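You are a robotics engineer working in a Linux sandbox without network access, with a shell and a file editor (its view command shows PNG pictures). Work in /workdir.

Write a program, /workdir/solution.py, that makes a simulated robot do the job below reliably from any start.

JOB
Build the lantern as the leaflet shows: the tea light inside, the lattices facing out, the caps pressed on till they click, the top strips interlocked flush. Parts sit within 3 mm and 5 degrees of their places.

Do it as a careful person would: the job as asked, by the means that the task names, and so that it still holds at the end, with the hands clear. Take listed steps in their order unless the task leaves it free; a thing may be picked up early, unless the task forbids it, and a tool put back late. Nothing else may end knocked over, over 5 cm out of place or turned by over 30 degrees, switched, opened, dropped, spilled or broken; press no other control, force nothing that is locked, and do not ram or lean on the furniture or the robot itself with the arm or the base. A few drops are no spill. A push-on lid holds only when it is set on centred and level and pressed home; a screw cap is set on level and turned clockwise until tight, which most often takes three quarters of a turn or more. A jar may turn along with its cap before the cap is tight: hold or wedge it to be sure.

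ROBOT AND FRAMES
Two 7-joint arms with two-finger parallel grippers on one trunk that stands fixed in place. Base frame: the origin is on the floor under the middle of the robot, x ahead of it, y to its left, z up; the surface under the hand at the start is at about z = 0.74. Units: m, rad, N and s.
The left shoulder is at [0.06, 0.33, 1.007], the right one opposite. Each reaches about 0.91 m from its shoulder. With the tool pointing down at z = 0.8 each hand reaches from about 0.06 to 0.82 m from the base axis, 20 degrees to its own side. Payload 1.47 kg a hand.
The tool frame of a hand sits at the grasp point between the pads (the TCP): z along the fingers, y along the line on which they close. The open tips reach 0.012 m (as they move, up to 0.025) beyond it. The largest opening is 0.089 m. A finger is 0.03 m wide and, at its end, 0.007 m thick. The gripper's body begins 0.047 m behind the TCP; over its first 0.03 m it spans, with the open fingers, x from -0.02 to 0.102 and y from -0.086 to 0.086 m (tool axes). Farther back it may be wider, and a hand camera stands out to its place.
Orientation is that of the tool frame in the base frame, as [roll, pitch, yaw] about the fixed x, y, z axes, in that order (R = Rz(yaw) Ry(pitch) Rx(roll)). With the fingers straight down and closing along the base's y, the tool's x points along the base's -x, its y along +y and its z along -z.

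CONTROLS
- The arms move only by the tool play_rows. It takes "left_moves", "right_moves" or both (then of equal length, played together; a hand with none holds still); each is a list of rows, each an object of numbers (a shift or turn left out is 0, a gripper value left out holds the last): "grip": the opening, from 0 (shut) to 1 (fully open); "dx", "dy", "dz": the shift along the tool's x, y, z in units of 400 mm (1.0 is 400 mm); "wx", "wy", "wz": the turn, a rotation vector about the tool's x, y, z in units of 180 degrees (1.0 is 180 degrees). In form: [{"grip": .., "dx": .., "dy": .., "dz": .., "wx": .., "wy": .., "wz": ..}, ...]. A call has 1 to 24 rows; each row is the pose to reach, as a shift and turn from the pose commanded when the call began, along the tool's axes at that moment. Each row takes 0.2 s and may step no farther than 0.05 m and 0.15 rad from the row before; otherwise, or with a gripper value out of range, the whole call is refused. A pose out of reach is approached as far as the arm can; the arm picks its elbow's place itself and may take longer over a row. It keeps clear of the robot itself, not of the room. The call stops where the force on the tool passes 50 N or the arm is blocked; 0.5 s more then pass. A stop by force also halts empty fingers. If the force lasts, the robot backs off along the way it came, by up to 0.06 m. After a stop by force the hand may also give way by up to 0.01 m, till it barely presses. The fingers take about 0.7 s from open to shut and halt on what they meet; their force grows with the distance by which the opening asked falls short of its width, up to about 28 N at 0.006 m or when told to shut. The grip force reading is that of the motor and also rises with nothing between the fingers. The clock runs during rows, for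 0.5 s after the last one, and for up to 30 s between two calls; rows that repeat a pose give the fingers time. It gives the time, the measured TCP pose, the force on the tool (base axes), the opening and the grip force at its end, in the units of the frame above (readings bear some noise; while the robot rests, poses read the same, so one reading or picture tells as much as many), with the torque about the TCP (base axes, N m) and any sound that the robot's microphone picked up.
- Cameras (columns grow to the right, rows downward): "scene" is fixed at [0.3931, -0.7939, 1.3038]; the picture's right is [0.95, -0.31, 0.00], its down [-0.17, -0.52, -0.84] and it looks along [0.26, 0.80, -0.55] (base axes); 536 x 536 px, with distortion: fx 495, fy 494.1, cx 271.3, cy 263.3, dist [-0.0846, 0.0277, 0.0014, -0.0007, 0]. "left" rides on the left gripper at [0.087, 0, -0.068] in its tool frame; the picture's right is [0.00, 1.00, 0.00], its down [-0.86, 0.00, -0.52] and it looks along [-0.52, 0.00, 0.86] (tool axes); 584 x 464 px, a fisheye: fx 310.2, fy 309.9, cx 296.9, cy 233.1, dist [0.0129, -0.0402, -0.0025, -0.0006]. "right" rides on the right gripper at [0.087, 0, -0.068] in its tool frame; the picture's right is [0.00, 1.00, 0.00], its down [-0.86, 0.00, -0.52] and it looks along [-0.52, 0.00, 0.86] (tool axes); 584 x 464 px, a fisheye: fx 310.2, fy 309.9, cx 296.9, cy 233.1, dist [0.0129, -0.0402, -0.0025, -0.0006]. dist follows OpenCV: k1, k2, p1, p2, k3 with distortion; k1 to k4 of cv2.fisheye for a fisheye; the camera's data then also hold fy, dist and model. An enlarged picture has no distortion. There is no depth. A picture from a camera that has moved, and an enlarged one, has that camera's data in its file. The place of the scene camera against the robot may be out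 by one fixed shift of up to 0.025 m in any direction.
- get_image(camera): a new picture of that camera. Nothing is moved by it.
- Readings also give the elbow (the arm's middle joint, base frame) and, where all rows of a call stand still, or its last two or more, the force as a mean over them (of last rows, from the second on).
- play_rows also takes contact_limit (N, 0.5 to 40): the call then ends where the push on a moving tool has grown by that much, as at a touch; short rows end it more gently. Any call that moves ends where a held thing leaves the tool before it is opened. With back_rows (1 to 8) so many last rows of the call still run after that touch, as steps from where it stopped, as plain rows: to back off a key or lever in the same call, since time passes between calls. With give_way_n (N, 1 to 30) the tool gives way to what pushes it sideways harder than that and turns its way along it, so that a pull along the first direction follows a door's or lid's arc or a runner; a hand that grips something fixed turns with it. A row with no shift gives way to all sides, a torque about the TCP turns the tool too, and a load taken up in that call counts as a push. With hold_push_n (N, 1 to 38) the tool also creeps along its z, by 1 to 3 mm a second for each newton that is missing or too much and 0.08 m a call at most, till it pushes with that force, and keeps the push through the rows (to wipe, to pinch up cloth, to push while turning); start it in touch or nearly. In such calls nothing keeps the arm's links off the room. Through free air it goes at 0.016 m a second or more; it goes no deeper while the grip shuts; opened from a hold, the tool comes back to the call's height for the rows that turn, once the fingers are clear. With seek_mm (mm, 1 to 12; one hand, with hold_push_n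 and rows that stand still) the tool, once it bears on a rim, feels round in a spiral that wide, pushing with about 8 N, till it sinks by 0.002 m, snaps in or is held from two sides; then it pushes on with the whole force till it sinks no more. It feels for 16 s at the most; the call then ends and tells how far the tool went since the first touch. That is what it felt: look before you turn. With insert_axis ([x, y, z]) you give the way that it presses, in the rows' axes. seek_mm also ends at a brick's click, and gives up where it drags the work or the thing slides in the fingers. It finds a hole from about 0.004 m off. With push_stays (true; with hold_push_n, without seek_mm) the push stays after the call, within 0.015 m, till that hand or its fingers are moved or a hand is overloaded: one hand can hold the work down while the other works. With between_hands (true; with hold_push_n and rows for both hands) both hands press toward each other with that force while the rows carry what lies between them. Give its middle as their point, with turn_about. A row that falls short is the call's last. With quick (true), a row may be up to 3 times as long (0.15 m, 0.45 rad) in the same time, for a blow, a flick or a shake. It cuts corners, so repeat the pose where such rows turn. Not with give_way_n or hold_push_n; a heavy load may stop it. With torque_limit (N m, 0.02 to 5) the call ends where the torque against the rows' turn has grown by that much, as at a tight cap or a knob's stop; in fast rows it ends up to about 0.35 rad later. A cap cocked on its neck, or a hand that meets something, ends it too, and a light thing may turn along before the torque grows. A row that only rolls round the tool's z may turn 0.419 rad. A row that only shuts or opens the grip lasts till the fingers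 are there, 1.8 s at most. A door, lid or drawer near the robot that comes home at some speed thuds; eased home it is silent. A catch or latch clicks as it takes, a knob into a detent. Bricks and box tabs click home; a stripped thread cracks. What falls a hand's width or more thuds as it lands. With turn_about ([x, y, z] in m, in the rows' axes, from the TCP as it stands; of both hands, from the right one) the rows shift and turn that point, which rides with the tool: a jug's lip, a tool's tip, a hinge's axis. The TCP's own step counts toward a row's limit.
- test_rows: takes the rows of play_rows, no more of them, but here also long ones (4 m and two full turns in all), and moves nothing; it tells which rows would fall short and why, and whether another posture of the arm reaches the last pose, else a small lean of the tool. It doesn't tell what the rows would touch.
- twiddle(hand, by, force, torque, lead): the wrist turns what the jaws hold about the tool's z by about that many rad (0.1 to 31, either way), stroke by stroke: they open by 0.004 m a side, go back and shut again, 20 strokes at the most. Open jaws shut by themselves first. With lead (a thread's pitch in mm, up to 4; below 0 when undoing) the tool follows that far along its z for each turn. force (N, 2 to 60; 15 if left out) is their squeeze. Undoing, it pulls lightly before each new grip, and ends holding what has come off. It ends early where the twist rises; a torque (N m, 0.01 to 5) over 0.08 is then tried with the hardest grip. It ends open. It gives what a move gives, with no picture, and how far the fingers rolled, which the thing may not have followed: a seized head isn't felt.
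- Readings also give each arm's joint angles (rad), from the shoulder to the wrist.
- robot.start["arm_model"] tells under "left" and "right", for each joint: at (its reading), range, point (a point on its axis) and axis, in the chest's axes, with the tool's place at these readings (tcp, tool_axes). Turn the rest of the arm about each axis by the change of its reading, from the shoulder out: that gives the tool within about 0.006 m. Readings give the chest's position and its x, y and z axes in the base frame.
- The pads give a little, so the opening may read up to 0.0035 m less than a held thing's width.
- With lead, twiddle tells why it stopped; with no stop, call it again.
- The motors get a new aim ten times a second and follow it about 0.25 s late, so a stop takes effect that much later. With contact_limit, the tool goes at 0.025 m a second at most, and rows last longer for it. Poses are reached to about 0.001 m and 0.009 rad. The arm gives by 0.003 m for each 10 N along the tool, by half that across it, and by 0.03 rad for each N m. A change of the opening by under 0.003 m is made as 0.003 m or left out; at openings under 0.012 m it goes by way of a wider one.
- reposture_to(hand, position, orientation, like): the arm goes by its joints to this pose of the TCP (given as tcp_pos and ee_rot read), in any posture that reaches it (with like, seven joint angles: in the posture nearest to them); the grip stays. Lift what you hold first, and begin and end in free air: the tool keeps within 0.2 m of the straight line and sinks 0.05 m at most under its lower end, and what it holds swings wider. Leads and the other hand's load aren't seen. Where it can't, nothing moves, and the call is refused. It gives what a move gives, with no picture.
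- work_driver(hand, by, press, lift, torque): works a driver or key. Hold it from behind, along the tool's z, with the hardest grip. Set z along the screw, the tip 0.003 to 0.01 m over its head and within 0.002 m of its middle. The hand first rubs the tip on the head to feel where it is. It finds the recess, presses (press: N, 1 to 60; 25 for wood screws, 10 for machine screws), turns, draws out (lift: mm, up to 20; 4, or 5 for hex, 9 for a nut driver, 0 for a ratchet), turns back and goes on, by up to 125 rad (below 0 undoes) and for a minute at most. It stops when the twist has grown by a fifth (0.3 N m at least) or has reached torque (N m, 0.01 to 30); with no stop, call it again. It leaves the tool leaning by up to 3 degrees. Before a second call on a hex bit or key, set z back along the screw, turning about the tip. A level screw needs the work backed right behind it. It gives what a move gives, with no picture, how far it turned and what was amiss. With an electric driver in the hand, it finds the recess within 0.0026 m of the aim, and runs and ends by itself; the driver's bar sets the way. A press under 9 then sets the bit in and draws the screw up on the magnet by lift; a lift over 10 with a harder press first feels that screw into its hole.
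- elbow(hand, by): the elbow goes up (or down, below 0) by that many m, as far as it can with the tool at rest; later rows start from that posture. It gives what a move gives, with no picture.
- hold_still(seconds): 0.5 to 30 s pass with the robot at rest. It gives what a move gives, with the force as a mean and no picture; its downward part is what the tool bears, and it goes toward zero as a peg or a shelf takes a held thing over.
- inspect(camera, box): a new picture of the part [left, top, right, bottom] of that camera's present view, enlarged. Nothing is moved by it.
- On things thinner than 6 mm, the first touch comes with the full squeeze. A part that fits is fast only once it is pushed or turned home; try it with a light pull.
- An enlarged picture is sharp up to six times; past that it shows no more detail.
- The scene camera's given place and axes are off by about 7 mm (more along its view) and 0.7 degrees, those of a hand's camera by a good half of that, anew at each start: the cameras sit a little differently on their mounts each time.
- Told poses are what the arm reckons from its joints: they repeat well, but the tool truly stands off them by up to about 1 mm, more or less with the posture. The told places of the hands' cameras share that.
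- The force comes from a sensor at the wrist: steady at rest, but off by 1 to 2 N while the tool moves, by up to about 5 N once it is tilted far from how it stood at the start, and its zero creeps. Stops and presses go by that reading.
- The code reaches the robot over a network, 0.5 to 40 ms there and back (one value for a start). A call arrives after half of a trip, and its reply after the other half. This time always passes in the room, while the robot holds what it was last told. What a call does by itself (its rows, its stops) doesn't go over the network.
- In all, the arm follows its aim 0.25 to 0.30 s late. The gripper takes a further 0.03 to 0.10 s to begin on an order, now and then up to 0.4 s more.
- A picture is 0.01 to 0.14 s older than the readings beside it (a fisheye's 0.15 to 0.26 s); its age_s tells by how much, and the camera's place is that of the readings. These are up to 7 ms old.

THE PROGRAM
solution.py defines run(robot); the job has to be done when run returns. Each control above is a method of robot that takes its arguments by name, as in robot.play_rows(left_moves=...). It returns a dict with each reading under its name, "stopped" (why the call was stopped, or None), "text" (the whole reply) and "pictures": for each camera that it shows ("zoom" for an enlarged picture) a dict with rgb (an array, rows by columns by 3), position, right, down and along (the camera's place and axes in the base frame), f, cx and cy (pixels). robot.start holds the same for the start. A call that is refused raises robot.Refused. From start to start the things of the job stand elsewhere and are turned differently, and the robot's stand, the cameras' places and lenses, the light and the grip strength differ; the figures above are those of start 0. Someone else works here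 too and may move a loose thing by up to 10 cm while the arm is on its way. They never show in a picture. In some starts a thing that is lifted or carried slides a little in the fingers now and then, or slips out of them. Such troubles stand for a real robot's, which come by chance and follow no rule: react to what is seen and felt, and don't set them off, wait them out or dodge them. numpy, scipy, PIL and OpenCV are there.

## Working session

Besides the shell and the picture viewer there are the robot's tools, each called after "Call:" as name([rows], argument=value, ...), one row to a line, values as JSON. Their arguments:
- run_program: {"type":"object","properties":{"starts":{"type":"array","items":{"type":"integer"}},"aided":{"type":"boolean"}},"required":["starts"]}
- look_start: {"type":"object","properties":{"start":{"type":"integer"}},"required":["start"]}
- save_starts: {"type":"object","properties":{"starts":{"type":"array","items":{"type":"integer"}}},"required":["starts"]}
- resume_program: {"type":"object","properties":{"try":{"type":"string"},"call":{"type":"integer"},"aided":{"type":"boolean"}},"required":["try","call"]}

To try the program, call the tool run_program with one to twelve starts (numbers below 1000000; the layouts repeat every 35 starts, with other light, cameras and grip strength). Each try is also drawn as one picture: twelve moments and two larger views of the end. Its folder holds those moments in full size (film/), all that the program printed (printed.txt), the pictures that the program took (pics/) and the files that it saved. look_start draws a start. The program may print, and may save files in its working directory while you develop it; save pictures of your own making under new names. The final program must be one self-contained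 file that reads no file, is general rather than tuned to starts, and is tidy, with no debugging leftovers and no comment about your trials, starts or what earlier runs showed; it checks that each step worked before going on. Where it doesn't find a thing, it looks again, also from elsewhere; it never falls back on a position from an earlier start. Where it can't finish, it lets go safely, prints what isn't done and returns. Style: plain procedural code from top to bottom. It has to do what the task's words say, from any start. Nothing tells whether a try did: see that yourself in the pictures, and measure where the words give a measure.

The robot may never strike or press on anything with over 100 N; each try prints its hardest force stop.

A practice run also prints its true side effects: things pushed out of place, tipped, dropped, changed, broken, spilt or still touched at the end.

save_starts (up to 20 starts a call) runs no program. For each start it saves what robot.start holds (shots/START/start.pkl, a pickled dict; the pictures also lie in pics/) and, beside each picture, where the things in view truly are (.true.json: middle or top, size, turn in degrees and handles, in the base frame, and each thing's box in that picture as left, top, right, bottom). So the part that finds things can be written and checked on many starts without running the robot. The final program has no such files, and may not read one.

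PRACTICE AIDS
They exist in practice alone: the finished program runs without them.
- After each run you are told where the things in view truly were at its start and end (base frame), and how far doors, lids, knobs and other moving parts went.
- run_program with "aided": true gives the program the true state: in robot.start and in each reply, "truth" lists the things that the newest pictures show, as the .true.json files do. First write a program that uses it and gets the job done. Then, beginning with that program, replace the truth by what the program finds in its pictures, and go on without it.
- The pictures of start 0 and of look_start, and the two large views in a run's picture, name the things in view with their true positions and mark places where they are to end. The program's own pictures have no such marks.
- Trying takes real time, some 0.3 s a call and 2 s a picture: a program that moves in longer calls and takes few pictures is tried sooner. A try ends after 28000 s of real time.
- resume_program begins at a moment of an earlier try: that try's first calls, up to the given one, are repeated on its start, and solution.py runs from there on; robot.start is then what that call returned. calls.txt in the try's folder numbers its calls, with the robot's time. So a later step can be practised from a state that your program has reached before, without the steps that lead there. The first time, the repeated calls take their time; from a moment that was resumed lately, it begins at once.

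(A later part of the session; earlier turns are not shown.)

Call:
run_program(starts=[52500,52501,52503,52506,52507,52508,52509,52510,52512,52514,52515,52517])

```text
start 52500: the program ran to its end; ended at 766 s after 440 calls; force stops 0; side effects: none; picture: runs/078_start52500/film.png
truly, at the start (base frame, m): lantern base middle [0.615, 0.077, 0.751], turned -153.0 degrees; battery tea light middle [0.455, 0.028, 0.76], turned -34.0 degrees; grooved post middle [0.47, -0.07, 0.826], turned -180.0 degrees; lattice panel middle [0.48, 0.28, 0.806], turned -90.0 degrees; notched strip middle [0.853, -0.219, 0.748], turned 20.0 degrees; grooved post middle [0.535, -0.07, 0.826], turned 90.0 degrees; lattice panel middle [0.54, 0.28, 0.806], turned -90.0 degrees; notched strip middle [0.398, -0.373, 0.748], turned 131.0 degrees; grooved post middle [0.6, -0.07, 0.826], turned 90.0 degrees; lattice panel middle [0.6, 0.28, 0.806], turned -90.0 degrees; notched strip middle [0.59, -0.237, 0.748], turned -105.0 degrees; grooved post middle [0.665, -0.07, 0.826], turned -180.0 degrees; lattice panel middle [0.66, 0.28, 0.806], turned -90.0 degrees; notched strip middle [0.513, -0.232, 0.748], turned -97.0 degrees; lantern top frame middle [0.616, 0.46, 0.747], turned 167.0 degrees; cherry cap middle [0.478, -0.121, 0.749], turned -89.0 degrees
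truly, at the end (base frame, m): lantern base middle [0.555, 0.078, 0.751], turned -151.0 degrees; battery tea light middle [0.555, 0.078, 0.776], turned -36.0 degrees; grooved post middle [0.577, 0.153, 0.83], turned -151.0 degrees; lattice panel middle [0.582, 0.03, 0.824], turned 29.0 degrees; notched strip middle [0.538, 0.068, 0.901], turned 119.0 degrees; grooved post middle [0.63, 0.057, 0.83], turned 119.0 degrees; lattice panel middle [0.604, 0.105, 0.824], turned 119.0 degrees; notched strip middle [0.574, 0.089, 0.901], turned 119.0 degrees; grooved post middle [0.534, 0.003, 0.83], turned 29.0 degrees; lattice panel middle [0.529, 0.127, 0.824], turned -151.0 degrees; notched strip middle [0.566, 0.06, 0.901], turned -151.0 degrees; grooved post middle [0.481, 0.1, 0.83], turned -61.0 degrees; lattice panel middle [0.507, 0.051, 0.824], turned -61.0 degrees; notched strip middle [0.546, 0.097, 0.901], turned -151.0 degrees; lantern top frame middle [0.556, 0.078, 0.894], turned 119.0 degrees; cherry cap middle [0.577, 0.153, 0.911], turned 70.0 degrees
The lantern is built.

start 52501: the program ran to its end; ended at 728 s after 432 calls; force stops 0; side effects: none; picture: runs/078_start52501/film.png
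truly, at the start (base frame, m): lantern base middle [0.699, 0.162, 0.751], turned 37.0 degrees; battery tea light middle [0.476, 0.234, 0.76], turned -155.0 degrees; grooved post middle [0.52, 0.03, 0.826], turned -180.0 degrees; lattice panel middle [0.53, 0.38, 0.806], turned -90.0 degrees; notched strip middle [0.869, -0.062, 0.748], turned -37.0 degrees; grooved post middle [0.585, 0.03, 0.826], turned 90.0 degrees; lattice panel middle [0.59, 0.38, 0.806], turned -90.0 degrees; notched strip middle [0.519, -0.196, 0.748], turned 42.0 degrees; grooved post middle [0.65, 0.03, 0.826], turned 90.0 degrees; lattice panel middle [0.65, 0.38, 0.806], turned -90.0 degrees; notched strip middle [0.639, -0.072, 0.748], turned -76.0 degrees; grooved post middle [0.715, 0.03, 0.826], turned -180.0 degrees; lattice panel middle [0.71, 0.38, 0.806], turned -90.0 degrees; notched strip middle [0.595, -0.088, 0.748], turned -95.0 degrees; lantern top frame middle [0.589, 0.589, 0.747], turned -76.0 degrees; cherry cap middle [0.521, -0.055, 0.749], turned -156.0 degrees
truly, at the end (base frame, m): lantern base middle [0.599, 0.182, 0.751], turned 42.0 degrees; battery tea light middle [0.599, 0.182, 0.776], turned -172.0 degrees; grooved post middle [0.603, 0.26, 0.83], turned -138.0 degrees; lattice panel middle [0.636, 0.141, 0.824], turned 42.0 degrees; notched strip middle [0.585, 0.198, 0.901], turned 42.0 degrees; grooved post middle [0.521, 0.186, 0.83], turned -48.0 degrees; lattice panel middle [0.64, 0.218, 0.824], turned 132.0 degrees; notched strip middle [0.613, 0.166, 0.901], turned 42.0 degrees; grooved post middle [0.595, 0.104, 0.83], turned 42.0 degrees; lattice panel middle [0.562, 0.223, 0.824], turned -138.0 degrees; notched strip middle [0.583, 0.168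, 0.901], turned -48.0 degrees; grooved post middle [0.677, 0.178, 0.83], turned 133.0 degrees; lattice panel middle [0.559, 0.145, 0.824], turned -48.0 degrees; notched strip middle [0.615, 0.196, 0.901], turned -48.0 degrees; lantern top frame middle [0.599, 0.182, 0.894], turned -138.0 degrees; cherry cap middle [0.603, 0.26, 0.911], turned -143.0 degrees
The lantern is built.

start 52503: the program ran to its end; ended at 917 s after 476 calls; force stops 0; side effects: none; picture: runs/078_start52503/film.png
truly, at the start (base frame, m): 
truly, at the end (base frame, m): lantern base middle [0.548, 0.04, 0.751], turned 94.0 degrees; battery tea light middle [0.548, 0.04, 0.776], turned -77.0 degrees; grooved post middle [0.6, 0.098, 0.83], turned -176.0 degrees; lattice panel middle [0.604, 0.043, 0.824], turned 94.0 degrees; notched strip middle [0.57, 0.041, 0.901], turned 93.0 degrees; grooved post middle [0.497, -0.019, 0.83], turned 4.0 degrees; lattice panel middle [0.553, -0.015, 0.824], turned 4.0 degrees; notched strip middle [0.528, 0.038, 0.901], turned -87.0 degrees; grooved post middle [0.607, -0.012, 0.83], turned 94.0 degrees; lattice panel middle [0.546, 0.095, 0.824], turned -176.0 degrees; notched strip middle [0.548, 0.061, 0.901], turned 4.0 degrees; grooved post middle [0.49, 0.091, 0.83], turned -86.0 degrees; lattice panel middle [0.494, 0.036, 0.824], turned -86.0 degrees; notched strip middle [0.551, 0.019, 0.901], turned -176.0 degrees; lantern top frame middle [0.549, 0.04, 0.894], turned 94.0 degrees; cherry cap middle [0.607, -0.012, 0.911], turned -135.0 degrees
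Trouble: the light is not where it was
The lantern is built.

start 52506: the program ran to its end; ended at 1316 s after 454 calls; force stops 0; side effects: none; picture: runs/078_start52506/film.png
truly, at the start (base frame, m): lantern base middle [0.679, 0.144, 0.751], turned -81.0 degrees; battery tea light middle [0.504, -0.125, 0.76], turned 76.0 degrees; grooved post middle [0.57, -0.02, 0.826], turned -180.0 degrees; lattice panel middle [0.58, 0.33, 0.806], turned -90.0 degrees; notched strip middle [0.606, -0.173, 0.748], turned 112.0 degrees; grooved post middle [0.635, -0.02, 0.826], turned 90.0 degrees; lattice panel middle [0.64, 0.33, 0.806], turned -90.0 degrees; notched strip middle [0.541, 0.174, 0.748], turned 66.0 degrees; grooved post middle [0.7, -0.02, 0.826], turned 90.0 degrees; lattice panel middle [0.7, 0.33, 0.806], turned -90.0 degrees; notched strip middle [0.679, -0.135, 0.748], turned -83.0 degrees; grooved post middle [0.765, -0.02, 0.826], turned -180.0 degrees; lattice panel middle [0.76, 0.33, 0.806], turned -90.0 degrees; notched strip middle [0.834, -0.075, 0.748], turned -77.0 degrees; lantern top frame middle [0.761, 0.523, 0.747], turned -32.0 degrees; cherry cap middle [0.545, -0.188, 0.749], turned 175.0 degrees
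truly, at the end (base frame, m): lantern base middle [0.559, 0.114, 0.751], turned -90.0 degrees; battery tea light middle [0.56, 0.115, 0.776], turned 45.0 degrees; grooved post middle [0.57, -0.02, 0.826], turned -180.0 degrees; lattice panel middle [0.58, 0.33, 0.806], turned -90.0 degrees; notched strip middle [0.606, -0.173, 0.748], turned 112.0 degrees; grooved post middle [0.635, -0.02, 0.826], turned 90.0 degrees; lattice panel middle [0.64, 0.33, 0.806], turned -90.0 degrees; notched strip middle [0.541, -0.249, 0.748], turned 45.0 degrees; grooved post middle [0.7, -0.02, 0.826], turned 90.0 degrees; lattice panel middle [0.7, 0.33, 0.806], turned -90.0 degrees; notched strip middle [0.679, -0.135, 0.748], turned -83.0 degrees; grooved post middle [0.765, -0.02, 0.826], turned -180.0 degrees; lattice panel middle [0.76, 0.33, 0.806], turned -90.0 degrees; notched strip middle [0.834, -0.075, 0.748], turned -77.0 degrees; lantern top frame middle [0.761, 0.523, 0.747], turned -32.0 degrees; cherry cap middle [0.545, -0.188, 0.749], turned 175.0 degrees
Trouble: the post is not where it was
Trouble: the post is not to be found
Trouble: the post is not to be found
Trouble: the post is not to be found
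Trouble: the post is not to be found
The lantern is not finished: gave up on fit next
Not fitted: post, panel, frame, cap, lower strip, upper strip
Caps not pressed home: 4

start 52507: the program ran to its end; ended at 1006 s after 533 calls; force stops 0; side effects: none; picture: runs/078_start52507/film.png
truly, at the start (base frame, m): 
truly, at the end (base frame, m): lantern base middle [0.519, 0.119, 0.751], turned -101.0 degrees; battery tea light middle [0.519, 0.119, 0.776], turned -127.0 degrees; grooved post middle [0.583, 0.163, 0.83], turned 169.0 degrees; lattice panel middle [0.573, 0.109, 0.824], turned 79.0 degrees; notched strip middle [0.523, 0.14, 0.901], turned -11.0 degrees; grooved post middle [0.455, 0.075, 0.83], turned -11.0 degrees; lattice panel middle [0.53, 0.173, 0.824], turned 169.0 degrees; notched strip middle [0.515, 0.099, 0.901], turned 169.0 degrees; grooved post middle [0.563, 0.054, 0.83], turned 79.0 degrees; lattice panel middle [0.465, 0.13, 0.824], turned -101.0 degrees; notched strip middle [0.54, 0.115, 0.901], turned -101.0 degrees; grooved post middle [0.475, 0.183, 0.83], turned -101.0 degrees; lattice panel middle [0.509, 0.065, 0.824], turned -11.0 degrees; notched strip middle [0.498, 0.123, 0.901], turned -101.0 degrees; lantern top frame middle [0.519, 0.119, 0.894], turned -101.0 degrees; cherry cap middle [0.475, 0.183, 0.911], turned -93.0 degrees
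Trouble: the light is not where it was
The lantern is built.

start 52508: the program ran to its end; ended at 771 s after 439 calls; force stops 0; side effects: none; picture: runs/078_start52508/film.png
truly, at the start (base frame, m): lantern base middle [0.598, 0.05, 0.751], turned 14.0 degrees; battery tea light middle [0.355, 0.248, 0.76], turned 169.0 degrees; grooved post middle [0.42, -0.12, 0.826], turned -180.0 degrees; lattice panel middle [0.43, 0.23, 0.806], turned -90.0 degrees; notched strip middle [0.451, 0.095, 0.748], turned 120.0 degrees; grooved post middle [0.485, -0.12, 0.826], turned 90.0 degrees; lattice panel middle [0.49, 0.23, 0.806], turned -90.0 degrees; notched strip middle [0.428, -0.263, 0.748], turned 81.0 degrees; grooved post middle [0.55, -0.12, 0.826], turned 90.0 degrees; lattice panel middle [0.55, 0.23, 0.806], turned -90.0 degrees; notched strip middle [0.524, -0.239, 0.748], turned -62.0 degrees; grooved post middle [0.615, -0.12, 0.826], turned -180.0 degrees; lattice panel middle [0.61, 0.23, 0.806], turned -90.0 degrees; notched strip middle [0.582, -0.245, 0.748], turned -87.0 degrees; lantern top frame middle [0.596, 0.432, 0.747], turned -99.0 degrees; cherry cap middle [0.398, -0.354, 0.749], turned -96.0 degrees
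truly, at the end (base frame, m): lantern base middle [0.551, 0.05, 0.751], turned 18.0 degrees; battery tea light middle [0.551, 0.05, 0.776], turned 128.0 degrees; grooved post middle [0.586, 0.119, 0.83], turned -162.0 degrees; lattice panel middle [0.603, 0.066, 0.824], turned 108.0 degrees; notched strip middle [0.571, 0.056, 0.901], turned 109.0 degrees; grooved post middle [0.62, 0.015, 0.83], turned 109.0 degrees; lattice panel middle [0.569, -0.002, 0.824], turned 18.0 degrees; notched strip middle [0.531, 0.043, 0.901], turned 109.0 degrees; grooved post middle [0.516, -0.02, 0.83], turned 19.0 degrees; lattice panel middle [0.534, 0.102, 0.824], turned -162.0 degrees; notched strip middle [0.544, 0.069, 0.901], turned 18.0 degrees; grooved post middle [0.481, 0.084, 0.83], turned -71.0 degrees; lattice panel middle [0.499, 0.032, 0.824], turned -72.0 degrees; notched strip middle [0.558, 0.029, 0.901], turned 19.0 degrees; lantern top frame middle [0.551, 0.049, 0.894], turned -161.0 degrees; cherry cap middle [0.586, 0.119, 0.911], turned 43.0 degrees
The lantern is built.

start 52509: the program ran to its end; ended at 1013 s after 539 calls; force stops 0; side effects: none; picture: runs/078_start52509/film.png
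truly, at the start (base frame, m): lantern base middle [0.666, 0.038, 0.751], turned -91.0 degrees; battery tea light middle [0.46, 0.117, 0.76], turned 64.0 degrees; grooved post middle [0.52, -0.12, 0.826], turned -180.0 degrees; lattice panel middle [0.53, 0.23, 0.806], turned -90.0 degrees; notched strip middle [0.502, -0.016, 0.748], turned -46.0 degrees; grooved post middle [0.585, -0.12, 0.826], turned 90.0 degrees; lattice panel middle [0.59, 0.23, 0.806], turned -90.0 degrees; notched strip middle [0.798, -0.362, 0.748], turned -126.0 degrees; grooved post middle [0.65, -0.12, 0.826], turned 90.0 degrees; lattice panel middle [0.65, 0.23, 0.806], turned -90.0 degrees; notched strip middle [0.568, -0.267, 0.748], turned -60.0 degrees; grooved post middle [0.715, -0.12, 0.826], turned -180.0 degrees; lattice panel middle [0.71, 0.23, 0.806], turned -90.0 degrees; notched strip middle [0.649, -0.223, 0.748], turned -87.0 degrees; lantern top frame middle [0.658, 0.415, 0.747], turned 125.0 degrees; cherry cap middle [0.532, -0.421, 0.749], turned 72.0 degrees
truly, at the end (base frame, m): lantern base middle [0.515, 0.005, 0.751], turned -97.0 degrees; battery tea light middle [0.515, 0.005, 0.776], turned 27.0 degrees; grooved post middle [0.453, -0.043, 0.83], turned -7.0 degrees; lattice panel middle [0.57, -0.001, 0.824], turned 83.0 degrees; notched strip middle [0.494, 0.008, 0.901], turned 83.0 degrees; grooved post middle [0.576, 0.053, 0.83], turned 173.0 degrees; lattice panel middle [0.509, -0.05, 0.824], turned -7.0 degrees; notched strip middle [0.536, 0.003, 0.901], turned -97.0 degrees; grooved post middle [0.563, -0.056, 0.83], turned 83.0 degrees; lattice panel middle [0.522, 0.06, 0.824], turned 173.0 degrees; notched strip middle [0.512, -0.015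, 0.901], turned -7.0 degrees; grooved post middle [0.467, 0.066, 0.83], turned -97.0 degrees; lattice panel middle [0.46, 0.012, 0.824], turned -97.0 degrees; notched strip middle [0.517, 0.026, 0.901], turned -7.0 degrees; lantern top frame middle [0.515, 0.006, 0.894], turned 83.0 degrees; cherry cap middle [0.576, 0.053, 0.911], turned 132.0 degrees
Trouble: the frame is not in the fingers
Trouble: the cap is not where it was
The lantern is built.

start 52510: the program ran to its end; ended at 856 s after 486 calls; force stops 0; side effects: none; picture: runs/078_start52510/film.png
truly, at the start (base frame, m): lantern base middle [0.69, 0.095, 0.751], turned 158.0 degrees; battery tea light middle [0.461, -0.021, 0.76], turned -134.0 degrees; grooved post middle [0.52, -0.07, 0.826], turned -180.0 degrees; lattice panel middle [0.53, 0.28, 0.806], turned -90.0 degrees; notched strip middle [0.852, -0.11, 0.748], turned 57.0 degrees; grooved post middle [0.585, -0.07, 0.826], turned 90.0 degrees; lattice panel middle [0.59, 0.28, 0.806], turned -90.0 degrees; notched strip middle [0.446, -0.286, 0.748], turned -61.0 degrees; grooved post middle [0.65, -0.07, 0.826], turned 90.0 degrees; lattice panel middle [0.65, 0.28, 0.806], turned -90.0 degrees; notched strip middle [0.591, -0.169, 0.748], turned -87.0 degrees; grooved post middle [0.715, -0.07, 0.826], turned -180.0 degrees; lattice panel middle [0.71, 0.28, 0.806], turned -90.0 degrees; notched strip middle [0.723, -0.177, 0.748], turned -79.0 degrees; lantern top frame middle [0.577, 0.478, 0.747], turned 154.0 degrees; cherry cap middle [0.747, -0.286, 0.749], turned -131.0 degrees
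truly, at the end (base frame, m): lantern base middle [0.552, 0.072, 0.751], turned 158.0 degrees; battery tea light middle [0.552, 0.072, 0.776], turned 173.0 degrees; grooved post middle [0.624, 0.102, 0.83], turned 157.0 degrees; lattice panel middle [0.603, 0.05, 0.824], turned 68.0 degrees; notched strip middle [0.56, 0.092, 0.901], turned -22.0 degrees; grooved post middle [0.48, 0.042, 0.83], turned -23.0 degrees; lattice panel middle [0.573, 0.122, 0.824], turned 157.0 degrees; notched strip middle [0.544, 0.053, 0.901], turned -22.0 degrees; grooved post middle [0.582, 0.0, 0.83], turned 68.0 degrees; lattice panel middle [0.531, 0.02, 0.824], turned -22.0 degrees; notched strip middle [0.571, 0.065, 0.901], turned -112.0 degrees; grooved post middle [0.522, 0.144, 0.83], turned -113.0 degrees; lattice panel middle [0.501, 0.093, 0.824], turned -112.0 degrees; notched strip middle [0.533, 0.081, 0.901], turned 68.0 degrees; lantern top frame middle [0.552, 0.072, 0.894], turned 158.0 degrees; cherry cap middle [0.48, 0.042, 0.911], turned 174.0 degrees
The lantern is built.

start 52512: the program ran to its end; ended at 929 s after 492 calls; force stops 0; side effects: none; picture: runs/078_start52512/film.png
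truly, at the start (base frame, m): lantern base middle [0.585, 0.19, 0.751], turned -90.0 degrees; battery tea light middle [0.708, 0.233, 0.76], turned 47.0 degrees; grooved post middle [0.47, 0.03, 0.826], turned 180.0 degrees; lattice panel middle [0.48, 0.38, 0.806], turned -90.0 degrees; notched strip middle [0.749, -0.004, 0.748], turned 24.0 degrees; grooved post middle [0.535, 0.03, 0.826], turned 90.0 degrees; lattice panel middle [0.54, 0.38, 0.806], turned -90.0 degrees; notched strip middle [0.431, 0.111, 0.748], turned -20.0 degrees; grooved post middle [0.6, 0.03, 0.826], turned 90.0 degrees; lattice panel middle [0.6, 0.38, 0.806], turned -90.0 degrees; notched strip middle [0.694, -0.124, 0.748], turned -97.0 degrees; grooved post middle [0.665, 0.03, 0.826], turned 180.0 degrees; lattice panel middle [0.66, 0.38, 0.806], turned -90.0 degrees; notched strip middle [0.622, -0.073, 0.748], turned -71.0 degrees; lantern top frame middle [0.553, 0.591, 0.747], turned 56.0 degrees; cherry cap middle [0.408, -0.011, 0.749], turned 142.0 degrees
truly, at the end (base frame, m): lantern base middle [0.484, 0.15, 0.751], turned -90.0 degrees; battery tea light middle [0.484, 0.151, 0.776], turned 48.0 degrees; grooved post middle [0.429, 0.205, 0.83], turned -90.0 degrees; lattice panel middle [0.539, 0.15, 0.824], turned 90.0 degrees; notched strip middle [0.506, 0.15, 0.901], turned 90.0 degrees; grooved post middle [0.539, 0.205, 0.83], turned -180.0 degrees; lattice panel middle [0.484, 0.206, 0.824], turned -180.0 degrees; notched strip middle [0.464, 0.15, 0.901], turned -90.0 degrees; grooved post middle [0.429, 0.095, 0.83], turned 0.0 degrees; lattice panel middle [0.485, 0.095, 0.824], turned 0.0 degrees; notched strip middle [0.484, 0.129, 0.901], turned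 -180.0 degrees; grooved post middle [0.539, 0.095, 0.83], turned 90.0 degrees; lattice panel middle [0.429, 0.15, 0.824], turned -90.0 degrees; notched strip middle [0.485, 0.171, 0.901], turned 0.0 degrees; lantern top frame middle [0.484, 0.15, 0.894], turned 0.0 degrees; cherry cap middle [0.539, 0.205, 0.911], turned 144.0 degrees
Trouble: the light is not where it was
The lantern is built.

start 52514: the program ran to its end; ended at 779 s after 448 calls; force stops 0; side effects: none; picture: runs/078_start52514/film.png
truly, at the start (base frame, m): 
truly, at the end (base frame, m): lantern base middle [0.543, 0.116, 0.751], turned -83.0 degrees; battery tea light middle [0.542, 0.117, 0.776], turned -111.0 degrees; grooved post middle [0.591, 0.178, 0.83], turned -173.0 degrees; lattice panel middle [0.598, 0.123, 0.824], turned 97.0 degrees; notched strip middle [0.546, 0.096, 0.901], turned -173.0 degrees; grooved post middle [0.604, 0.068, 0.83], turned 97.0 degrees; lattice panel middle [0.55, 0.062, 0.824], turned 7.0 degrees; notched strip middle [0.541, 0.137, 0.901], turned -173.0 degrees; grooved post middle [0.495, 0.055, 0.83], turned 7.0 degrees; lattice panel middle [0.488, 0.109, 0.824], turned -83.0 degrees; notched strip middle [0.523, 0.114, 0.901], turned -83.0 degrees; grooved post middle [0.482, 0.164, 0.83], turned -83.0 degrees; lattice panel middle [0.537, 0.171, 0.824], turned -173.0 degrees; notched strip middle [0.565, 0.119, 0.901], turned -83.0 degrees; lantern top frame middle [0.544, 0.116, 0.894], turned 7.0 degrees; cherry cap middle [0.495, 0.055, 0.911], turned 171.0 degrees
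The lantern is built.

start 52515: the program ran to its end; ended at 735 s after 421 calls; force stops 0; side effects: none; picture: runs/078_start52515/film.png
truly, at the start (base frame, m): 
truly, at the end (base frame, m): lantern base middle [0.53, 0.081, 0.751], turned 113.0 degrees; battery tea light middle [0.529, 0.081, 0.776], turned -67.0 degrees; grooved post middle [0.559, 0.153, 0.83], turned -157.0 degrees; lattice panel middle [0.552, 0.03, 0.824], turned 23.0 degrees; notched strip middle [0.549, 0.089, 0.901], turned 113.0 degrees; grooved post middle [0.501, 0.008, 0.83], turned 24.0 degrees; lattice panel middle [0.581, 0.102, 0.824], turned 113.0 degrees; notched strip middle [0.511, 0.072, 0.901], turned 113.0 degrees; grooved post middle [0.602, 0.052, 0.83], turned 113.0 degrees; lattice panel middle [0.509, 0.132, 0.824], turned -157.0 degrees; notched strip middle [0.539, 0.062, 0.901], turned -157.0 degrees; grooved post middle [0.458, 0.109, 0.83], turned -67.0 degrees; lattice panel middle [0.48, 0.058, 0.824], turned -67.0 degrees; notched strip middle [0.522, 0.1, 0.901], turned -157.0 degrees; lantern top frame middle [0.53, 0.081, 0.894], turned 113.0 degrees; cherry cap middle [0.458, 0.109, 0.911], turned -131.0 degrees
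The lantern is built.

start 52517: the program ran to its end; ended at 820 s after 473 calls; force stops 0; side effects: none; picture: runs/078_start52517/film.png
truly, at the start (base frame, m): 
truly, at the end (base frame, m): lantern base middle [0.46, 0.183, 0.751], turned 68.0 degrees; battery tea light middle [0.461, 0.183, 0.776], turned -176.0 degrees; grooved post middle [0.43, 0.255, 0.83], turned -112.0 degrees; lattice panel middle [0.481, 0.233, 0.824], turned 158.0 degrees; notched strip middle [0.453, 0.164, 0.901], turned -22.0 degrees; grooved post middle [0.388, 0.153, 0.83], turned -23.0 degrees; lattice panel middle [0.44, 0.132, 0.824], turned -22.0 degrees; notched strip middle [0.468, 0.203, 0.901], turned -22.0 degrees; grooved post middle [0.49, 0.111, 0.83], turned 67.0 degrees; lattice panel middle [0.511, 0.162, 0.824], turned 67.0 degrees; notched strip middle [0.48, 0.176, 0.901], turned 68.0 degrees; grooved post middle [0.532, 0.213, 0.83], turned 158.0 degrees; lattice panel middle [0.409, 0.204, 0.824], turned -112.0 degrees; notched strip middle [0.441, 0.191, 0.901], turned 68.0 degrees; lantern top frame middle [0.46, 0.183, 0.894], turned -112.0 degrees; cherry cap middle [0.388, 0.153, 0.911], turned 75.0 degrees
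The lantern is built.
```

```bash
cd /workdir && ls runs/078_start52506 runs/078_start52506/pics | grep -v json | head -80 | tr '\n' ' '; head -120 runs/078_start52506/calls.txt | cut -c1-170
```

```text
runs/078_start52506: calls.txt film film.png pics printed.txt solution.py  runs/078_start52506/pics: 000_left.png 000_right.png 000_scene.png 008_right.png 011_right.png 013_right.png 016_right.png 018_right.png 021_right.png 023_right.png 026_right.png 030_left.png 032_left.png 035_left.png 037_left.png 040_left.png 042_left.png 045_left.png 047_left.png 051_zoom.png 054_zoom.png 056_zoom.png 059_zoom.png 063_zoom.png 067_zoom.png 069_zoom.png 072_zoom.png 074_zoom.png 078_zoom.png 083_zoom.png 086_zoom.png 094_zoom.png 102_zoom.png 111_left.png 114_zoom.png 121_zoom.png 124_zoom.png 126_zoom.png 131_zoom.png 136_zoom.png 138_right.png 141_right.png 143_right.png 145_right.png 147_right.png 150_right.png 152_right.png 154_right.png 159_left.png 161_left.png 163_left.png 166_left.png 168_left.png 170_left.png 172_left.png 174_left.png 178_right.png 180_right.png 182_zoom.png 186_right.png 190_left.png 192_zoom.png 196_zoom.png 201_left.png 206_zoom.png 208_right.png 210_zoom.png 213_right.png 216_zoom.png 218_right.png 220_zoom.png 1 4.6 s play_rows
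2 5.4 s play_rows
3 9.9 s play_rows
4 13.1 s play_rows
5 16.1 s play_rows
6 16.1 s get_image
7 20.7 s play_rows
8 20.7 s get_image
9 25.3 s play_rows
10 25.4 s get_image
11 29.4 s play_rows
12 29.4 s get_image
13 33.4 s play_rows
14 33.4 s get_image
15 38.2 s play_rows
16 38.2 s get_image
17 40.0 s play_rows
18 40.0 s get_image
19 44.6 s play_rows
20 44.6 s get_image
21 49.6 s play_rows
22 52.5 s play_rows
23 52.6 s get_image
24 57.2 s play_rows
25 57.2 s get_image
26 61.8 s play_rows
27 61.8 s get_image
28 65.8 s play_rows
29 65.8 s get_image
30 69.8 s play_rows
31 69.8 s get_image
32 74.7 s play_rows
33 74.7 s get_image
34 76.5 s play_rows
35 76.5 s get_image
36 81.1 s play_rows
37 81.1 s get_image
38 97.1 s play_rows
39 101.5 s play_rows
40 101.5 s inspect
41 103.0 s play_rows
42 103.0 s inspect
43 105.2 s play_rows
44 105.2 s inspect
45 110.5 s play_rows
46 110.5 s inspect
47 116.0 s play_rows
48 117.2 s play_rows
49 117.2 s inspect
50 122.9 s play_rows
51 125.0 s play_rows
52 125.0 s inspect
53 126.9 s play_rows
54 127.0 s inspect
55 132.3 s play_rows
56 132.3 s inspect
57 136.5 s play_rows
58 136.5 s inspect
59 141.5 s play_rows
60 145.7 s play_rows
61 145.7 s inspect
62 150.8 s play_rows
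63 156.4 s play_rows
64 158.0 s play_rows
65 158.0 s inspect
66 161.4 s play_rows
67 161.4 s inspect
68 162.8 s play_rows
69 164.5 s play_rows
70 165.5 s play_rows
71 166.5 s play_rows
72 171.9 s play_rows
73 172.9 s play_rows
74 172.9 s inspect
75 174.0 s play_rows
76 175.6 s play_rows
77 176.5 s play_rows
78 178.1 s play_rows
79 181.7 s play_rows
80 187.3 s play_rows
81 187.3 s inspect
82 188.7 s play_rows
83 190.4 s play_rows
84 191.4 s play_rows
85 196.8 s play_rows
86 197.7 s play_rows
87 198.5 s play_rows
88 200.1 s play_rows
89 200.1 s get_image
90 204.5 s play_rows
91 204.5 s inspect
92 205.6 s play_rows
93 207.6 s play_rows
94 209.3 s play_rows
95 210.5 s play_rows
96 215.7 s play_rows
97 215.7 s inspect
98 216.8 s play_rows
99 217.6 s play_rows
100 217.6 s inspect
101 218.7 s play_rows
102 218.7 s inspect
103 219.8 s play_rows
104 222.2 s play_rows
105 223.2 s play_rows
106 224.7 s play_rows
107 224.8 s inspect
108 228.9 s play_rows
109 230.1 s reposture_to
110 235.7 s play_rows
111 235.7 s inspect
112 240.2 s play_rows
113 240.2 s get_image
114 244.8 s play_rows
115 244.8 s get_image
116 249.5 s play_rows
117 249.5 s get_image
118 253.5 s play_rows
119 253.5 s get_image
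120 257.5 s play_rows
```

View /workdir/runs/078_start52506/film.png

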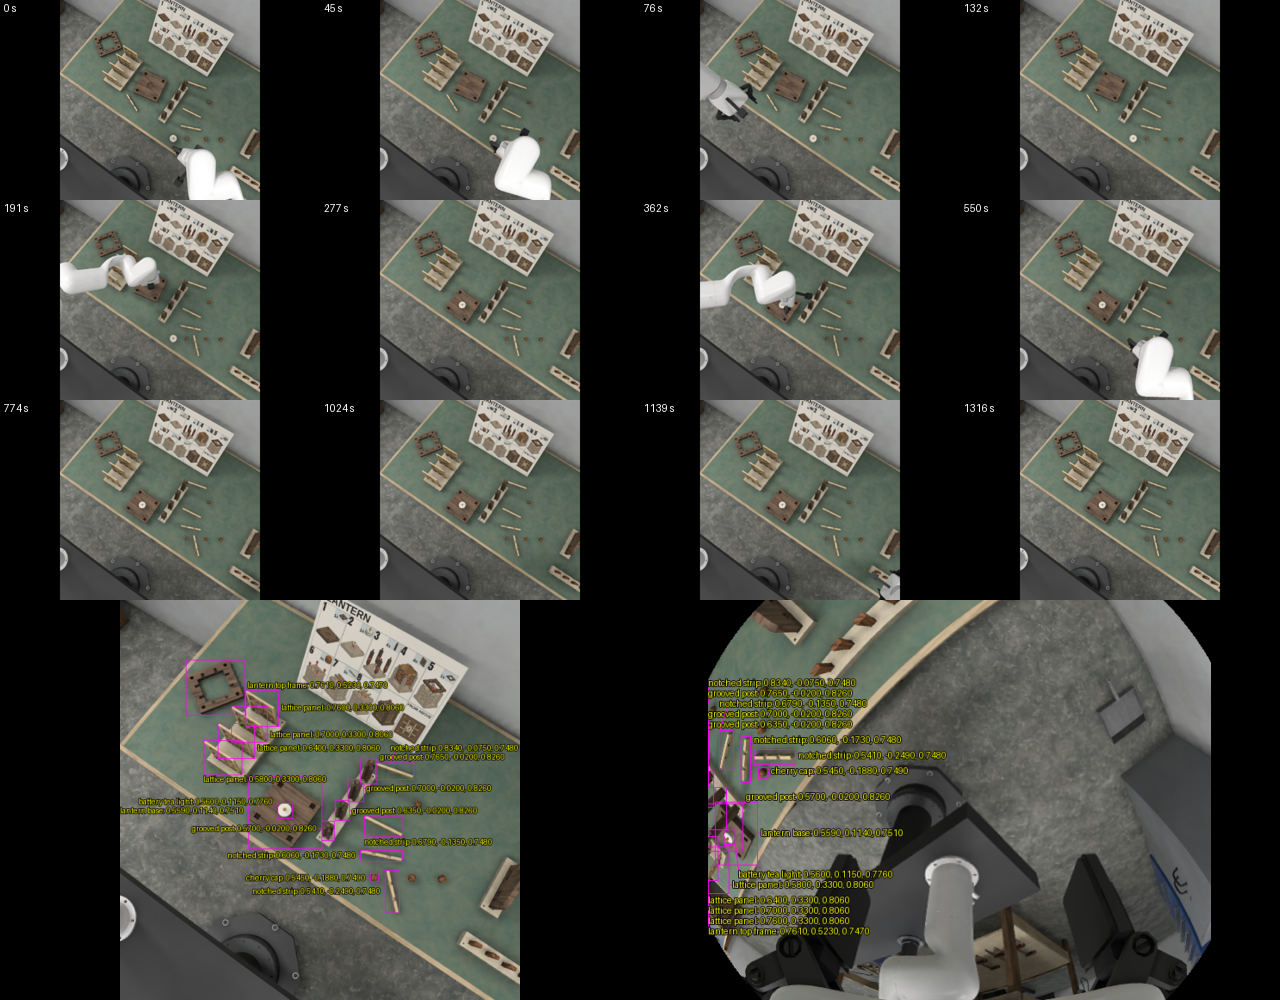

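```bash
cd /workdir && cat src/h_look.py; sed -n 1,89p src/f_find.py
```

```text
# ---------------------------------------------------------------- looking

# Where the left hand surveys the table from: x, y, z, yaw in degrees, lean along x and y. The right hand mirrors them.
SURVEY = [(0.38, 0.54, 1.10, 0, 0.55, 0), (0.58, 0.56, 1.06, 100, 0.1, 0), (0.68, 0.46, 1.10, 0, 0.55, 0),
          (0.60, 0.30, 1.08, 80, 0.3, 0.35), (0.66, 0.18, 1.10, 0, 0.55, 0), (0.52, 0.14, 1.06, -100, 0, 0),
          (0.42, 0.16, 1.10, -100, 0, -0.5), (0.45, 0.33, 1.06, 0, -0.1, 0)]
KIT = {"base": 1, "light": 1, "post": 4, "panel": 4, "frame": 1, "cap": 4, "lower strip": 4}


def begin(robot):
    start = robot.start
    cell.update(robot=robot, reading=start, table=0.74, parts=[], fixtures=[], held={}, snaps=0, surveys=0, green=(-0.2, -0.1, 4.8),
                missed={hand: [] for hand in HANDS}, shoulder={}, mount={}, camera_fix={}, command={}, lens=start["pictures"], top=box(250, 1350, -1500, 1500, 640, 740))
    for hand in HANDS:
        cell["shoulder"][hand] = np.array(start["chest position"]) + start["arm_model"][hand]["point"][0]
        cell["command"][hand] = tool(hand)
    for hand in HANDS:
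        centre_wrist(hand)
        play(hand, between(hand, cell["command"][hand], PARKED[hand]), FULL_OPENING)


def centre_wrist(hand):
    """Rise clear of the table and roll the tool to the middle of the last joint's range."""
    model = cell["robot"].start["arm_model"][hand]
    roll = -cell["reading"][hand + "_joint angles"][6] * np.sign(np.dot(model["axis"][6], model["tool_axes"][2]))
    start = cell["command"][hand]
    rise = max(0.0, 1.09 - start[2, 3])
    play(hand, [shifted(start, UP * rise * f) for f in np.linspace(0.2, 1, 5)]
         + [shifted(start, UP * rise) @ level(0, 0, 0, roll * f) for f in np.linspace(0, 1, 16)[1:]])


def survey():
    """Picture the whole table with both hands, each time from other places, and set their cameras right by these pictures."""
    pictures, tables = [], []
    wander = np.random.default_rng(cell["surveys"]).uniform(-1, 1, 3) * (0.02, 0.03, 15) * (cell["surveys"] > 0)
    cell["surveys"] += 1
    for hand, side in (("right", -1), ("left", 1)):
        own, mounts = [], []
        for x, y, z, yaw, lean_x, lean_y in np.array(SURVEY) + (wander[0], wander[1], 0, wander[2], 0, 0):
            travel(hand, aim((x, 0.065 + side * (y - 0.065), z), np.pi + side * yaw * DEG, (lean_x, side * lean_y)), FULL_OPENING)
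            own.append(call("get_image", camera=hand)["pictures"][hand])
            own[-1]["screens"] = finger_screens(tool(hand), opening(hand))
            mounts.append(to_vector(inverse(tool(hand)) @ told_camera(own[-1])))
        cell["mount"][hand] = from_vector(np.mean(mounts, axis=0))
        cell["camera_fix"][hand], table = calibrate(own, cell["table"])
        pictures += own
        tables.append(table)
    if not cell["parts"]:
        cell["table"] = np.mean(tables)
    return pictures


def take_stock():
    """List what stands on the table."""
    pictures = survey()
    cell["parts"], cell["fixtures"] = find_things(pictures)
    missing = [kind for kind, count in KIT.items() for _ in range(count - len(of_kind(kind)))]
    if missing and (cell["surveys"] < 3 or not all(of_kind(kind) for kind in KIT)):
        raise Trouble("not seen: " + ", ".join(missing))
    cell["colours"] = cell["latest colours"] = learn_colours(pictures)
    for strip in of_kind("lower strip"):
        tell_notches(strip, pictures)
    for post in of_kind("post"):
        tell_grooves(post, pictures)
    for panel in of_kind("panel"):
        tell_lattice(panel, pictures)
    cell["parts"] += [dict(kind=kind, pose=the_base()["pose"], lost=True) for kind in missing]


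def finger_screens(T, width):
    """The pieces of a hand that stand in its own camera's view."""
    boxes = gripper_boxes(width)
    return placed(T, boxes[:1] + boxes[6:], 0.8 * MM)


def corners(boxes):
    signs = np.array(list(itertools.product((-1, 1), repeat=3)))
    return np.concatenate([apply(T, signs * half) for T, half in boxes])


def look(hand, points):
    """A picture from the hand's camera as it stands, enlarged as far as these points allow."""
    lens = cell["lens"][hand]
    told, fix = tool(hand) @ cell["mount"][hand], cell["camera_fix"][hand]
    local = apply(inverse(told @ fix), points)
    uv, size = pixels(lens, local), np.array(lens["rgb"].shape[1::-1])
    spare = np.minimum(lens["f"] * 0.01 / np.linalg.norm(local, axis=1)[:, None], 30)
    low, high = np.maximum((uv - spare).min(axis=0), 0), np.minimum((uv + spare).max(axis=0), size)
    half = max((high - low).max() / 2, 70)
    if half > 200:
        picture = call("get_image", camera=hand)["pictures"][hand]
    else:
        middle = np.clip((low + high) / 2, half, size - half)
        picture = call("inspect", camera=hand, box=np.r_[middle - half, middle + half].astype(int).tolist())["pictures"]["zoom"]
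    told[:3, 3] = picture["position"]
    picture["camera"] = told @ fix @ inverse(told) @ told_camera(picture)
    picture["tool"] = told @ inverse(cell["mount"][hand])
    picture["screens"] = finger_screens(picture["tool"], opening(hand))
    return picture


def screens_for(picture, *parts):
    """All that may hide some of these parts."""
    close = [other for other in cell["parts"] if not other.get("lost") and not any(other is part for part in parts)
             and np.linalg.norm(other["pose"][:2, 3] - parts[0]["pose"][:2, 3]) < 0.25]
    return picture.get("screens", []) + [B for other in close for B in solid(other)] + cell["fixtures"]


def best_fit(picture, form, guess, spread, screens, pivot=None):
    """Fit a shape near the guess, and search ever more widely as long as it matches badly. Returns its pose and match."""
    T, match = fit_shape(picture, form, guess, spread, screens, pivot, search=False)
    for scale, good in ((1, 0.97), (2.5, 0.8)):
        if match < good:
            other, other_match = fit_shape(picture, form, guess, scale * np.array(spread), screens, pivot)
            if other_match > match + 0.02 * scale:
                T, match = other, other_match
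    trace(picture, form, screens, guess, T, match, pivot)
    return T, match


def better_fit(picture, form, T, match, guesses, spread, screens, pivot=None):
    """The pose and match given, unless a fit from one of the other guesses is clearly better."""
    for guess in guesses:
        other, other_match = fit_shape(picture, form, guess, spread, screens, pivot)
        if other_match > match + 0.04:
            T, match = other, other_match
    trace(picture, form, screens, guesses[0], T, match, pivot)
    return T, match


def trace(*a):
    pass


def showing(part, pictures):
    """The pictures that have the part in view, the nearest first."""
    middle = corners(solid(part)).mean(0)
    return sorted((picture for picture in pictures if inside(picture, project(picture, middle), 40)),
                  key=lambda picture: np.linalg.norm(picture["camera"][:3, 3] - middle))


def tell_notches(part, pictures):
    """Weigh up whether a strip's notches face up or down. Returns whether that changed the belief."""
    if not part["kind"].endswith("strip"):
        return False
    for picture in showing(part, pictures)[:6]:
        screens = screens_for(picture, part)
        T, _ = fit_shape(picture, SHAPES[part["kind"]], part["pose"], (1.5, 1.5, 0.5, 0.2, 0.2, 1), screens, search=False)
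        for kind, sign in (("lower strip", 1), ("upper strip", -1)):
            tried, _ = fit_shape(picture, SHAPES[kind], T, (0.7, 0.7, 0.3, 0.1, 0.1, 0.3), screens, search=False)
            points, normals, weights = visible_edges(picture, SHAPES[kind], tried, screens)
            if len(points):
                part["notches"] = part.get("notches", 0) + sign * (edges_found(picture, apply(tried, points), normals) - 0.6) @ weights
    before, part["kind"] = part["kind"], "lower strip" if part.get("notches", 0) >= 0 else "upper strip"
    print("  side", part["kind"], round(part.get("notches", 0)))
    return part["kind"] != before


def groove_votes(post, picture):
    """For each face of the post: above 0 if the picture shows a dark groove along it, below 0 if it shows none."""
    screens, eye, votes = screens_for(picture, post), picture["camera"][:3, 3], np.zeros(4)
    T, _ = fit_shape(picture, SHAPES["post"], post["pose"], (1.5, 1.5, 0.5, 0.2, 0.2, 1), screens, search=False)
    grey = np.log(picture["rgb"].astype(np.float32).mean(2) + 8)
    z, y = np.mgrid[120:18:-2.0, -8:8.1:0.5]
    for k in range(4):
        face = T @ level(0, 0, 0, k * np.pi / 2)
        points = apply(face, np.dstack([np.full_like(y, 11), y, z]) * MM)
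        uv, sight = project(picture, points), unit(eye - points[25, 16]) @ face[:3, :3]
        rows = (inside(picture, uv) & ~hidden(eye, points.reshape(-1, 3), screens).reshape(y.shape)).all(axis=1)
        if sight[0] > max(0.1, 0.58 * abs(sight[1])) and rows.sum() >= 12:
            profile = np.median(from_above(picture, grey, points, 0)[rows], axis=0)
            darker = min(profile[:7].mean(), profile[-7:].mean()) - profile[9:-9].min()
            width = abs(np.linalg.det([uv[25, -1] - uv[25, 0], unit(uv[30, 16] - uv[20, 16])]))
            votes[k] = np.clip((darker - 0.21) / 0.1, -1 if width > 9 else 0, 2)
    return votes


def tell_grooves(post, pictures):
    """Find which way a post's grooves face; where the pictures leave a doubt, look at the faces in question."""
    votes = sum((groove_votes(post, picture) for picture in showing(post, pictures)), np.zeros(4))
    for attempt in range(4):
        margins = votes[:2] - votes[2:]
        print("  grooves", votes)
        if abs(margins).min() >= 1.9:
            break
        face = np.argmin(abs(margins))
        outward = post["pose"][:3, :3] @ turn(UP * (face * np.pi / 2 + 0.5 * (-1) ** attempt))[:, 0]
        outward *= np.sign(3 * outward[2] + (-outward[0] if attempt < 2 else outward[0]))
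        hand = view_from(apply(post["pose"], UP * 0.08), 0.24, -outward - UP * 0.9)
        votes += 2 * groove_votes(post, look(hand, corners(solid(post))))
    post["pose"] = post["pose"] @ level(0, 0, 0, np.argmax(votes + np.roll(votes, -1)) * np.pi / 2)
    print("  post", np.argmax(votes + np.roll(votes, -1)))


def roughness(panel, side, pictures):
    """How full of edges the pictures show points on that face of a panel."""
    points = apply(panel["pose"], np.array([(x, 3.2 * side, z) for x in range(-36, 37, 6) for z in range(24, 112, 6)]) * MM)
    values = []
    for picture in pictures:
        eye, uv = picture["camera"][:3, 3], project(picture, points)
        shown = inside(picture, uv) & (unit(eye - points) @ panel["pose"][:3, 1] * side > 0.3)
        column, row = uv[shown & ~hidden(eye, points, screens_for(picture, panel))].astype(int).T
        if "roughness" not in picture:
            picture["roughness"] = cv2.GaussianBlur(sum(directed_edges(picture)), (0, 0), 1.2)
        values.append(picture["roughness"][row, column])
    return np.concatenate(values)


def lattice_vote(panel, pictures):
    """Above 0 if the lattice, which is full of edges, is on the panel's front and the smooth paper on its back; else below 0."""
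    front, back = (roughness(panel, side, pictures) - 0.57 for side in (-1, 1))
    print("  lattice", round(front.sum()), len(front), round(back.sum()), len(back), 0.57)
    return (front.sum() - back.sum()) / (len(front) + len(back) + 100)


def tell_lattice(panel, pictures):
    """Find which side of a panel has the lattice; where the pictures leave a doubt, look at its faces."""
    vote = lattice_vote(panel, pictures)
    for outward in (-panel["pose"][:3, 1], panel["pose"][:3, 1]):
        if abs(vote) < 0.13 and outward[2] > -0.3:
            hand = view_from(apply(panel["pose"], UP * 0.09), 0.24, -outward - UP * 0.9)
            vote += lattice_vote(panel, [look(hand, corners(solid(panel)))])
    if vote < 0:
        panel["pose"] = panel["pose"] @ level(0, 0, 0, np.pi)


def view_from(point, distance, wanted, hands=HANDS):
    """Bring a camera to look at the point, as nearly along the wanted direction as the arms allow. Returns the hand."""
    options = []
    for hand in hands:
        mount = cell["mount"][hand]
        poses = np.array([aim((0, 0, 0), yaw, lean * np.array([np.cos(way), np.sin(way)]))
                          for yaw in np.arange(24) * np.pi / 12 for lean in (0.0, 0.2, 0.4, 0.6) for way in np.arange(8) * np.pi / 4])
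        cameras = poses @ mount
        poses = shifted(poses, point - distance * cameras[:, :3, 2] - cameras[:, :3, 3])
        moves = np.linalg.norm(poses[:, :3] - cell["command"][hand][:3], axis=(1, 2))
        eases = ease(hand, poses)
        scores = 0.1 * np.minimum(eases, 1) - np.linalg.norm(cameras[:, :3, 2] - unit(np.array(wanted)), axis=1) - 0.05 * moves
        options += [(score, hand, T) for score, T, e in zip(scores, poses, eases) if e > 0.1]
    others = obstacles()
    screens = [B for B in others if gaps([pose(point)], [box(*[-1, 1] * 3)], [B])[0] > 0.008]
    for _, hand, T in sorted(options, key=lambda option: -option[0]):
        if room(hand, [T], FULL_OPENING, others)[0] > 0.02 and not hidden((T @ cell["mount"][hand])[:3, 3], point[None], screens)[0]:
            travel(hand, T, FULL_OPENING)
            return hand
    raise Trouble("no place to look from")


# Footprints in mm: half length, half width (None if round) and half the opening.
FOOTPRINTS = {"leaflet": (96, 211, 0), "panel rack": (113, 62, 0), "post rack": (122, 23, 0), "base": (74, 74, 0),
              "frame": (70, 70, 42), "light": (19, None, 0), "lower strip": (56, 4, 0), "cap": (10, None, 0)}


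def occupancy(pictures, z):
    """A map at that height: 1 where no picture shows bare table through the cell, -1 where one does."""
    points = map_points(z)
    bare = functools.reduce(np.maximum, (from_above(picture, tints(picture)[..., 1], points, -1) for picture in pictures))
    return np.clip((0.022 - bare) / 0.02, -1, 1).astype(np.float32)


def table_area(occupied):
    """The cells of the green top."""
    labels, _ = ndimage.label(ndimage.binary_opening(occupied < 0, iterations=2))
    largest = labels == np.argmax(np.bincount(labels.ravel())[1:]) + 1
    hull = cv2.convexHull(cv2.findNonZero(largest.astype(np.uint8)))
    return ndimage.binary_erosion(cv2.fillConvexPoly(np.zeros(MAP_SIZE, np.uint8), hull, 1), border_value=1)


def note_table(area):
    """Keep the green top's cells, how far each is from its edge, and the table's box, which takes in the wooden border."""
    middle, size, angle = cv2.minAreaRect(map_points(0)[area][:, :2].astype(np.float32))
    cell.update(area=area, inland=ndimage.distance_transform_edt(np.pad(area, 1))[1:-1, 1:-1] * MAP_STEP,
                top=(level(*middle, cell["table"] - 0.05, angle * DEG), np.r_[np.array(size) / 2 + 0.019, 0.05]))


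def map_cells(points):
    return np.clip(np.round((points[..., :2] - MAP_CORNER) / MAP_STEP).astype(int), 0, np.array(MAP_SIZE) - 1)


def on_table(points, margin):
    """Which points lie over the green top, at least that far from its edge."""
    return cell["inland"][tuple(np.moveaxis(map_cells(points), -1, 0))] > margin


def outside_by(footprint, x, y):
    """How far points lie outside a footprint (half length, half width or None if round, half opening), in mm."""
    length, width, hole = footprint
    distance = np.hypot(x, y) - length if width is None else np.maximum(abs(x) - length, abs(y) - width)
    return np.maximum(distance, hole - np.maximum(abs(x), abs(y))) if hole else distance


def footprint_cells(footprint, T, margin):
    local = apply(inverse(T), map_points(T[2, 3])) / MM
    return outside_by(footprint, local[..., 0], local[..., 1]) < margin


def match_footprint(occupied, footprint):
    """The best place for a footprint in the map: its score (1 at most) and its pose on the table."""
    reach = int((np.hypot(footprint[0], footprint[1] or 0) + 10) * MM / MAP_STEP)
    x, y = np.mgrid[-reach:reach + 1, -reach:reach + 1] * MAP_STEP / MM
    period = np.pi / 2 if footprint[0] == footprint[1] else np.pi

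    def best_at(yaw):
        distance = outside_by(footprint, x * np.cos(yaw) + y * np.sin(yaw), y * np.cos(yaw) - x * np.sin(yaw))
        solid, rim = np.clip(-distance / 2, 0, 1), np.clip(np.minimum(distance, 9 - distance) / 2, 0, 1)
        scores = cv2.filter2D(occupied, -1, (solid / solid.sum() - rim / rim.sum()) / 2, borderType=cv2.BORDER_CONSTANT)
        at = np.unravel_index(np.argmax(scores), scores.shape)
        return scores[at], yaw, at

    score, yaw, at = best_at(0.0)
    if footprint[1] is not None:
        score, yaw, at = max(best_at(a) for a in np.arange(0, period, 3 * DEG))
        score, yaw, at = max(best_at(yaw + a * DEG) for a in (-1.5, -0.75, 0, 0.75, 1.5))
    return score, level(*(MAP_CORNER + np.array(at) * MAP_STEP), cell["table"], wrap(yaw, period))


def take_footprint(occupied, name, least):
    """Find one such thing in the map and strike it out there. Returns its pose, or None."""
    score, T = match_footprint(occupied, FOOTPRINTS[name])
    if score < least:
        return None
    occupied[footprint_cells(FOOTPRINTS[name], T, 4) & (occupied > -0.5)] = 0
    return T


def take_strangers(occupied, pictures):
    """Boxes round the broad things that are left in the map, as high as the pictures allow them to be."""
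    labels, count = ndimage.label(ndimage.binary_opening(occupied > 0, np.ones((11, 11))))
    boxes = []
    for cells in (labels == k + 1 for k in range(count)):
        if cells.sum() * (MAP_STEP / MM) ** 2 < 2500:
            continue
        cells = ndimage.binary_dilation(cells, np.ones((3, 3)), iterations=15, mask=occupied > 0)
        points, height = map_points(cell["table"])[cells][::7], 0.02
        while height < 0.3 and np.mean(np.max([from_above(picture, tints(picture)[..., 1], (points + UP * height)[None], -1)
```

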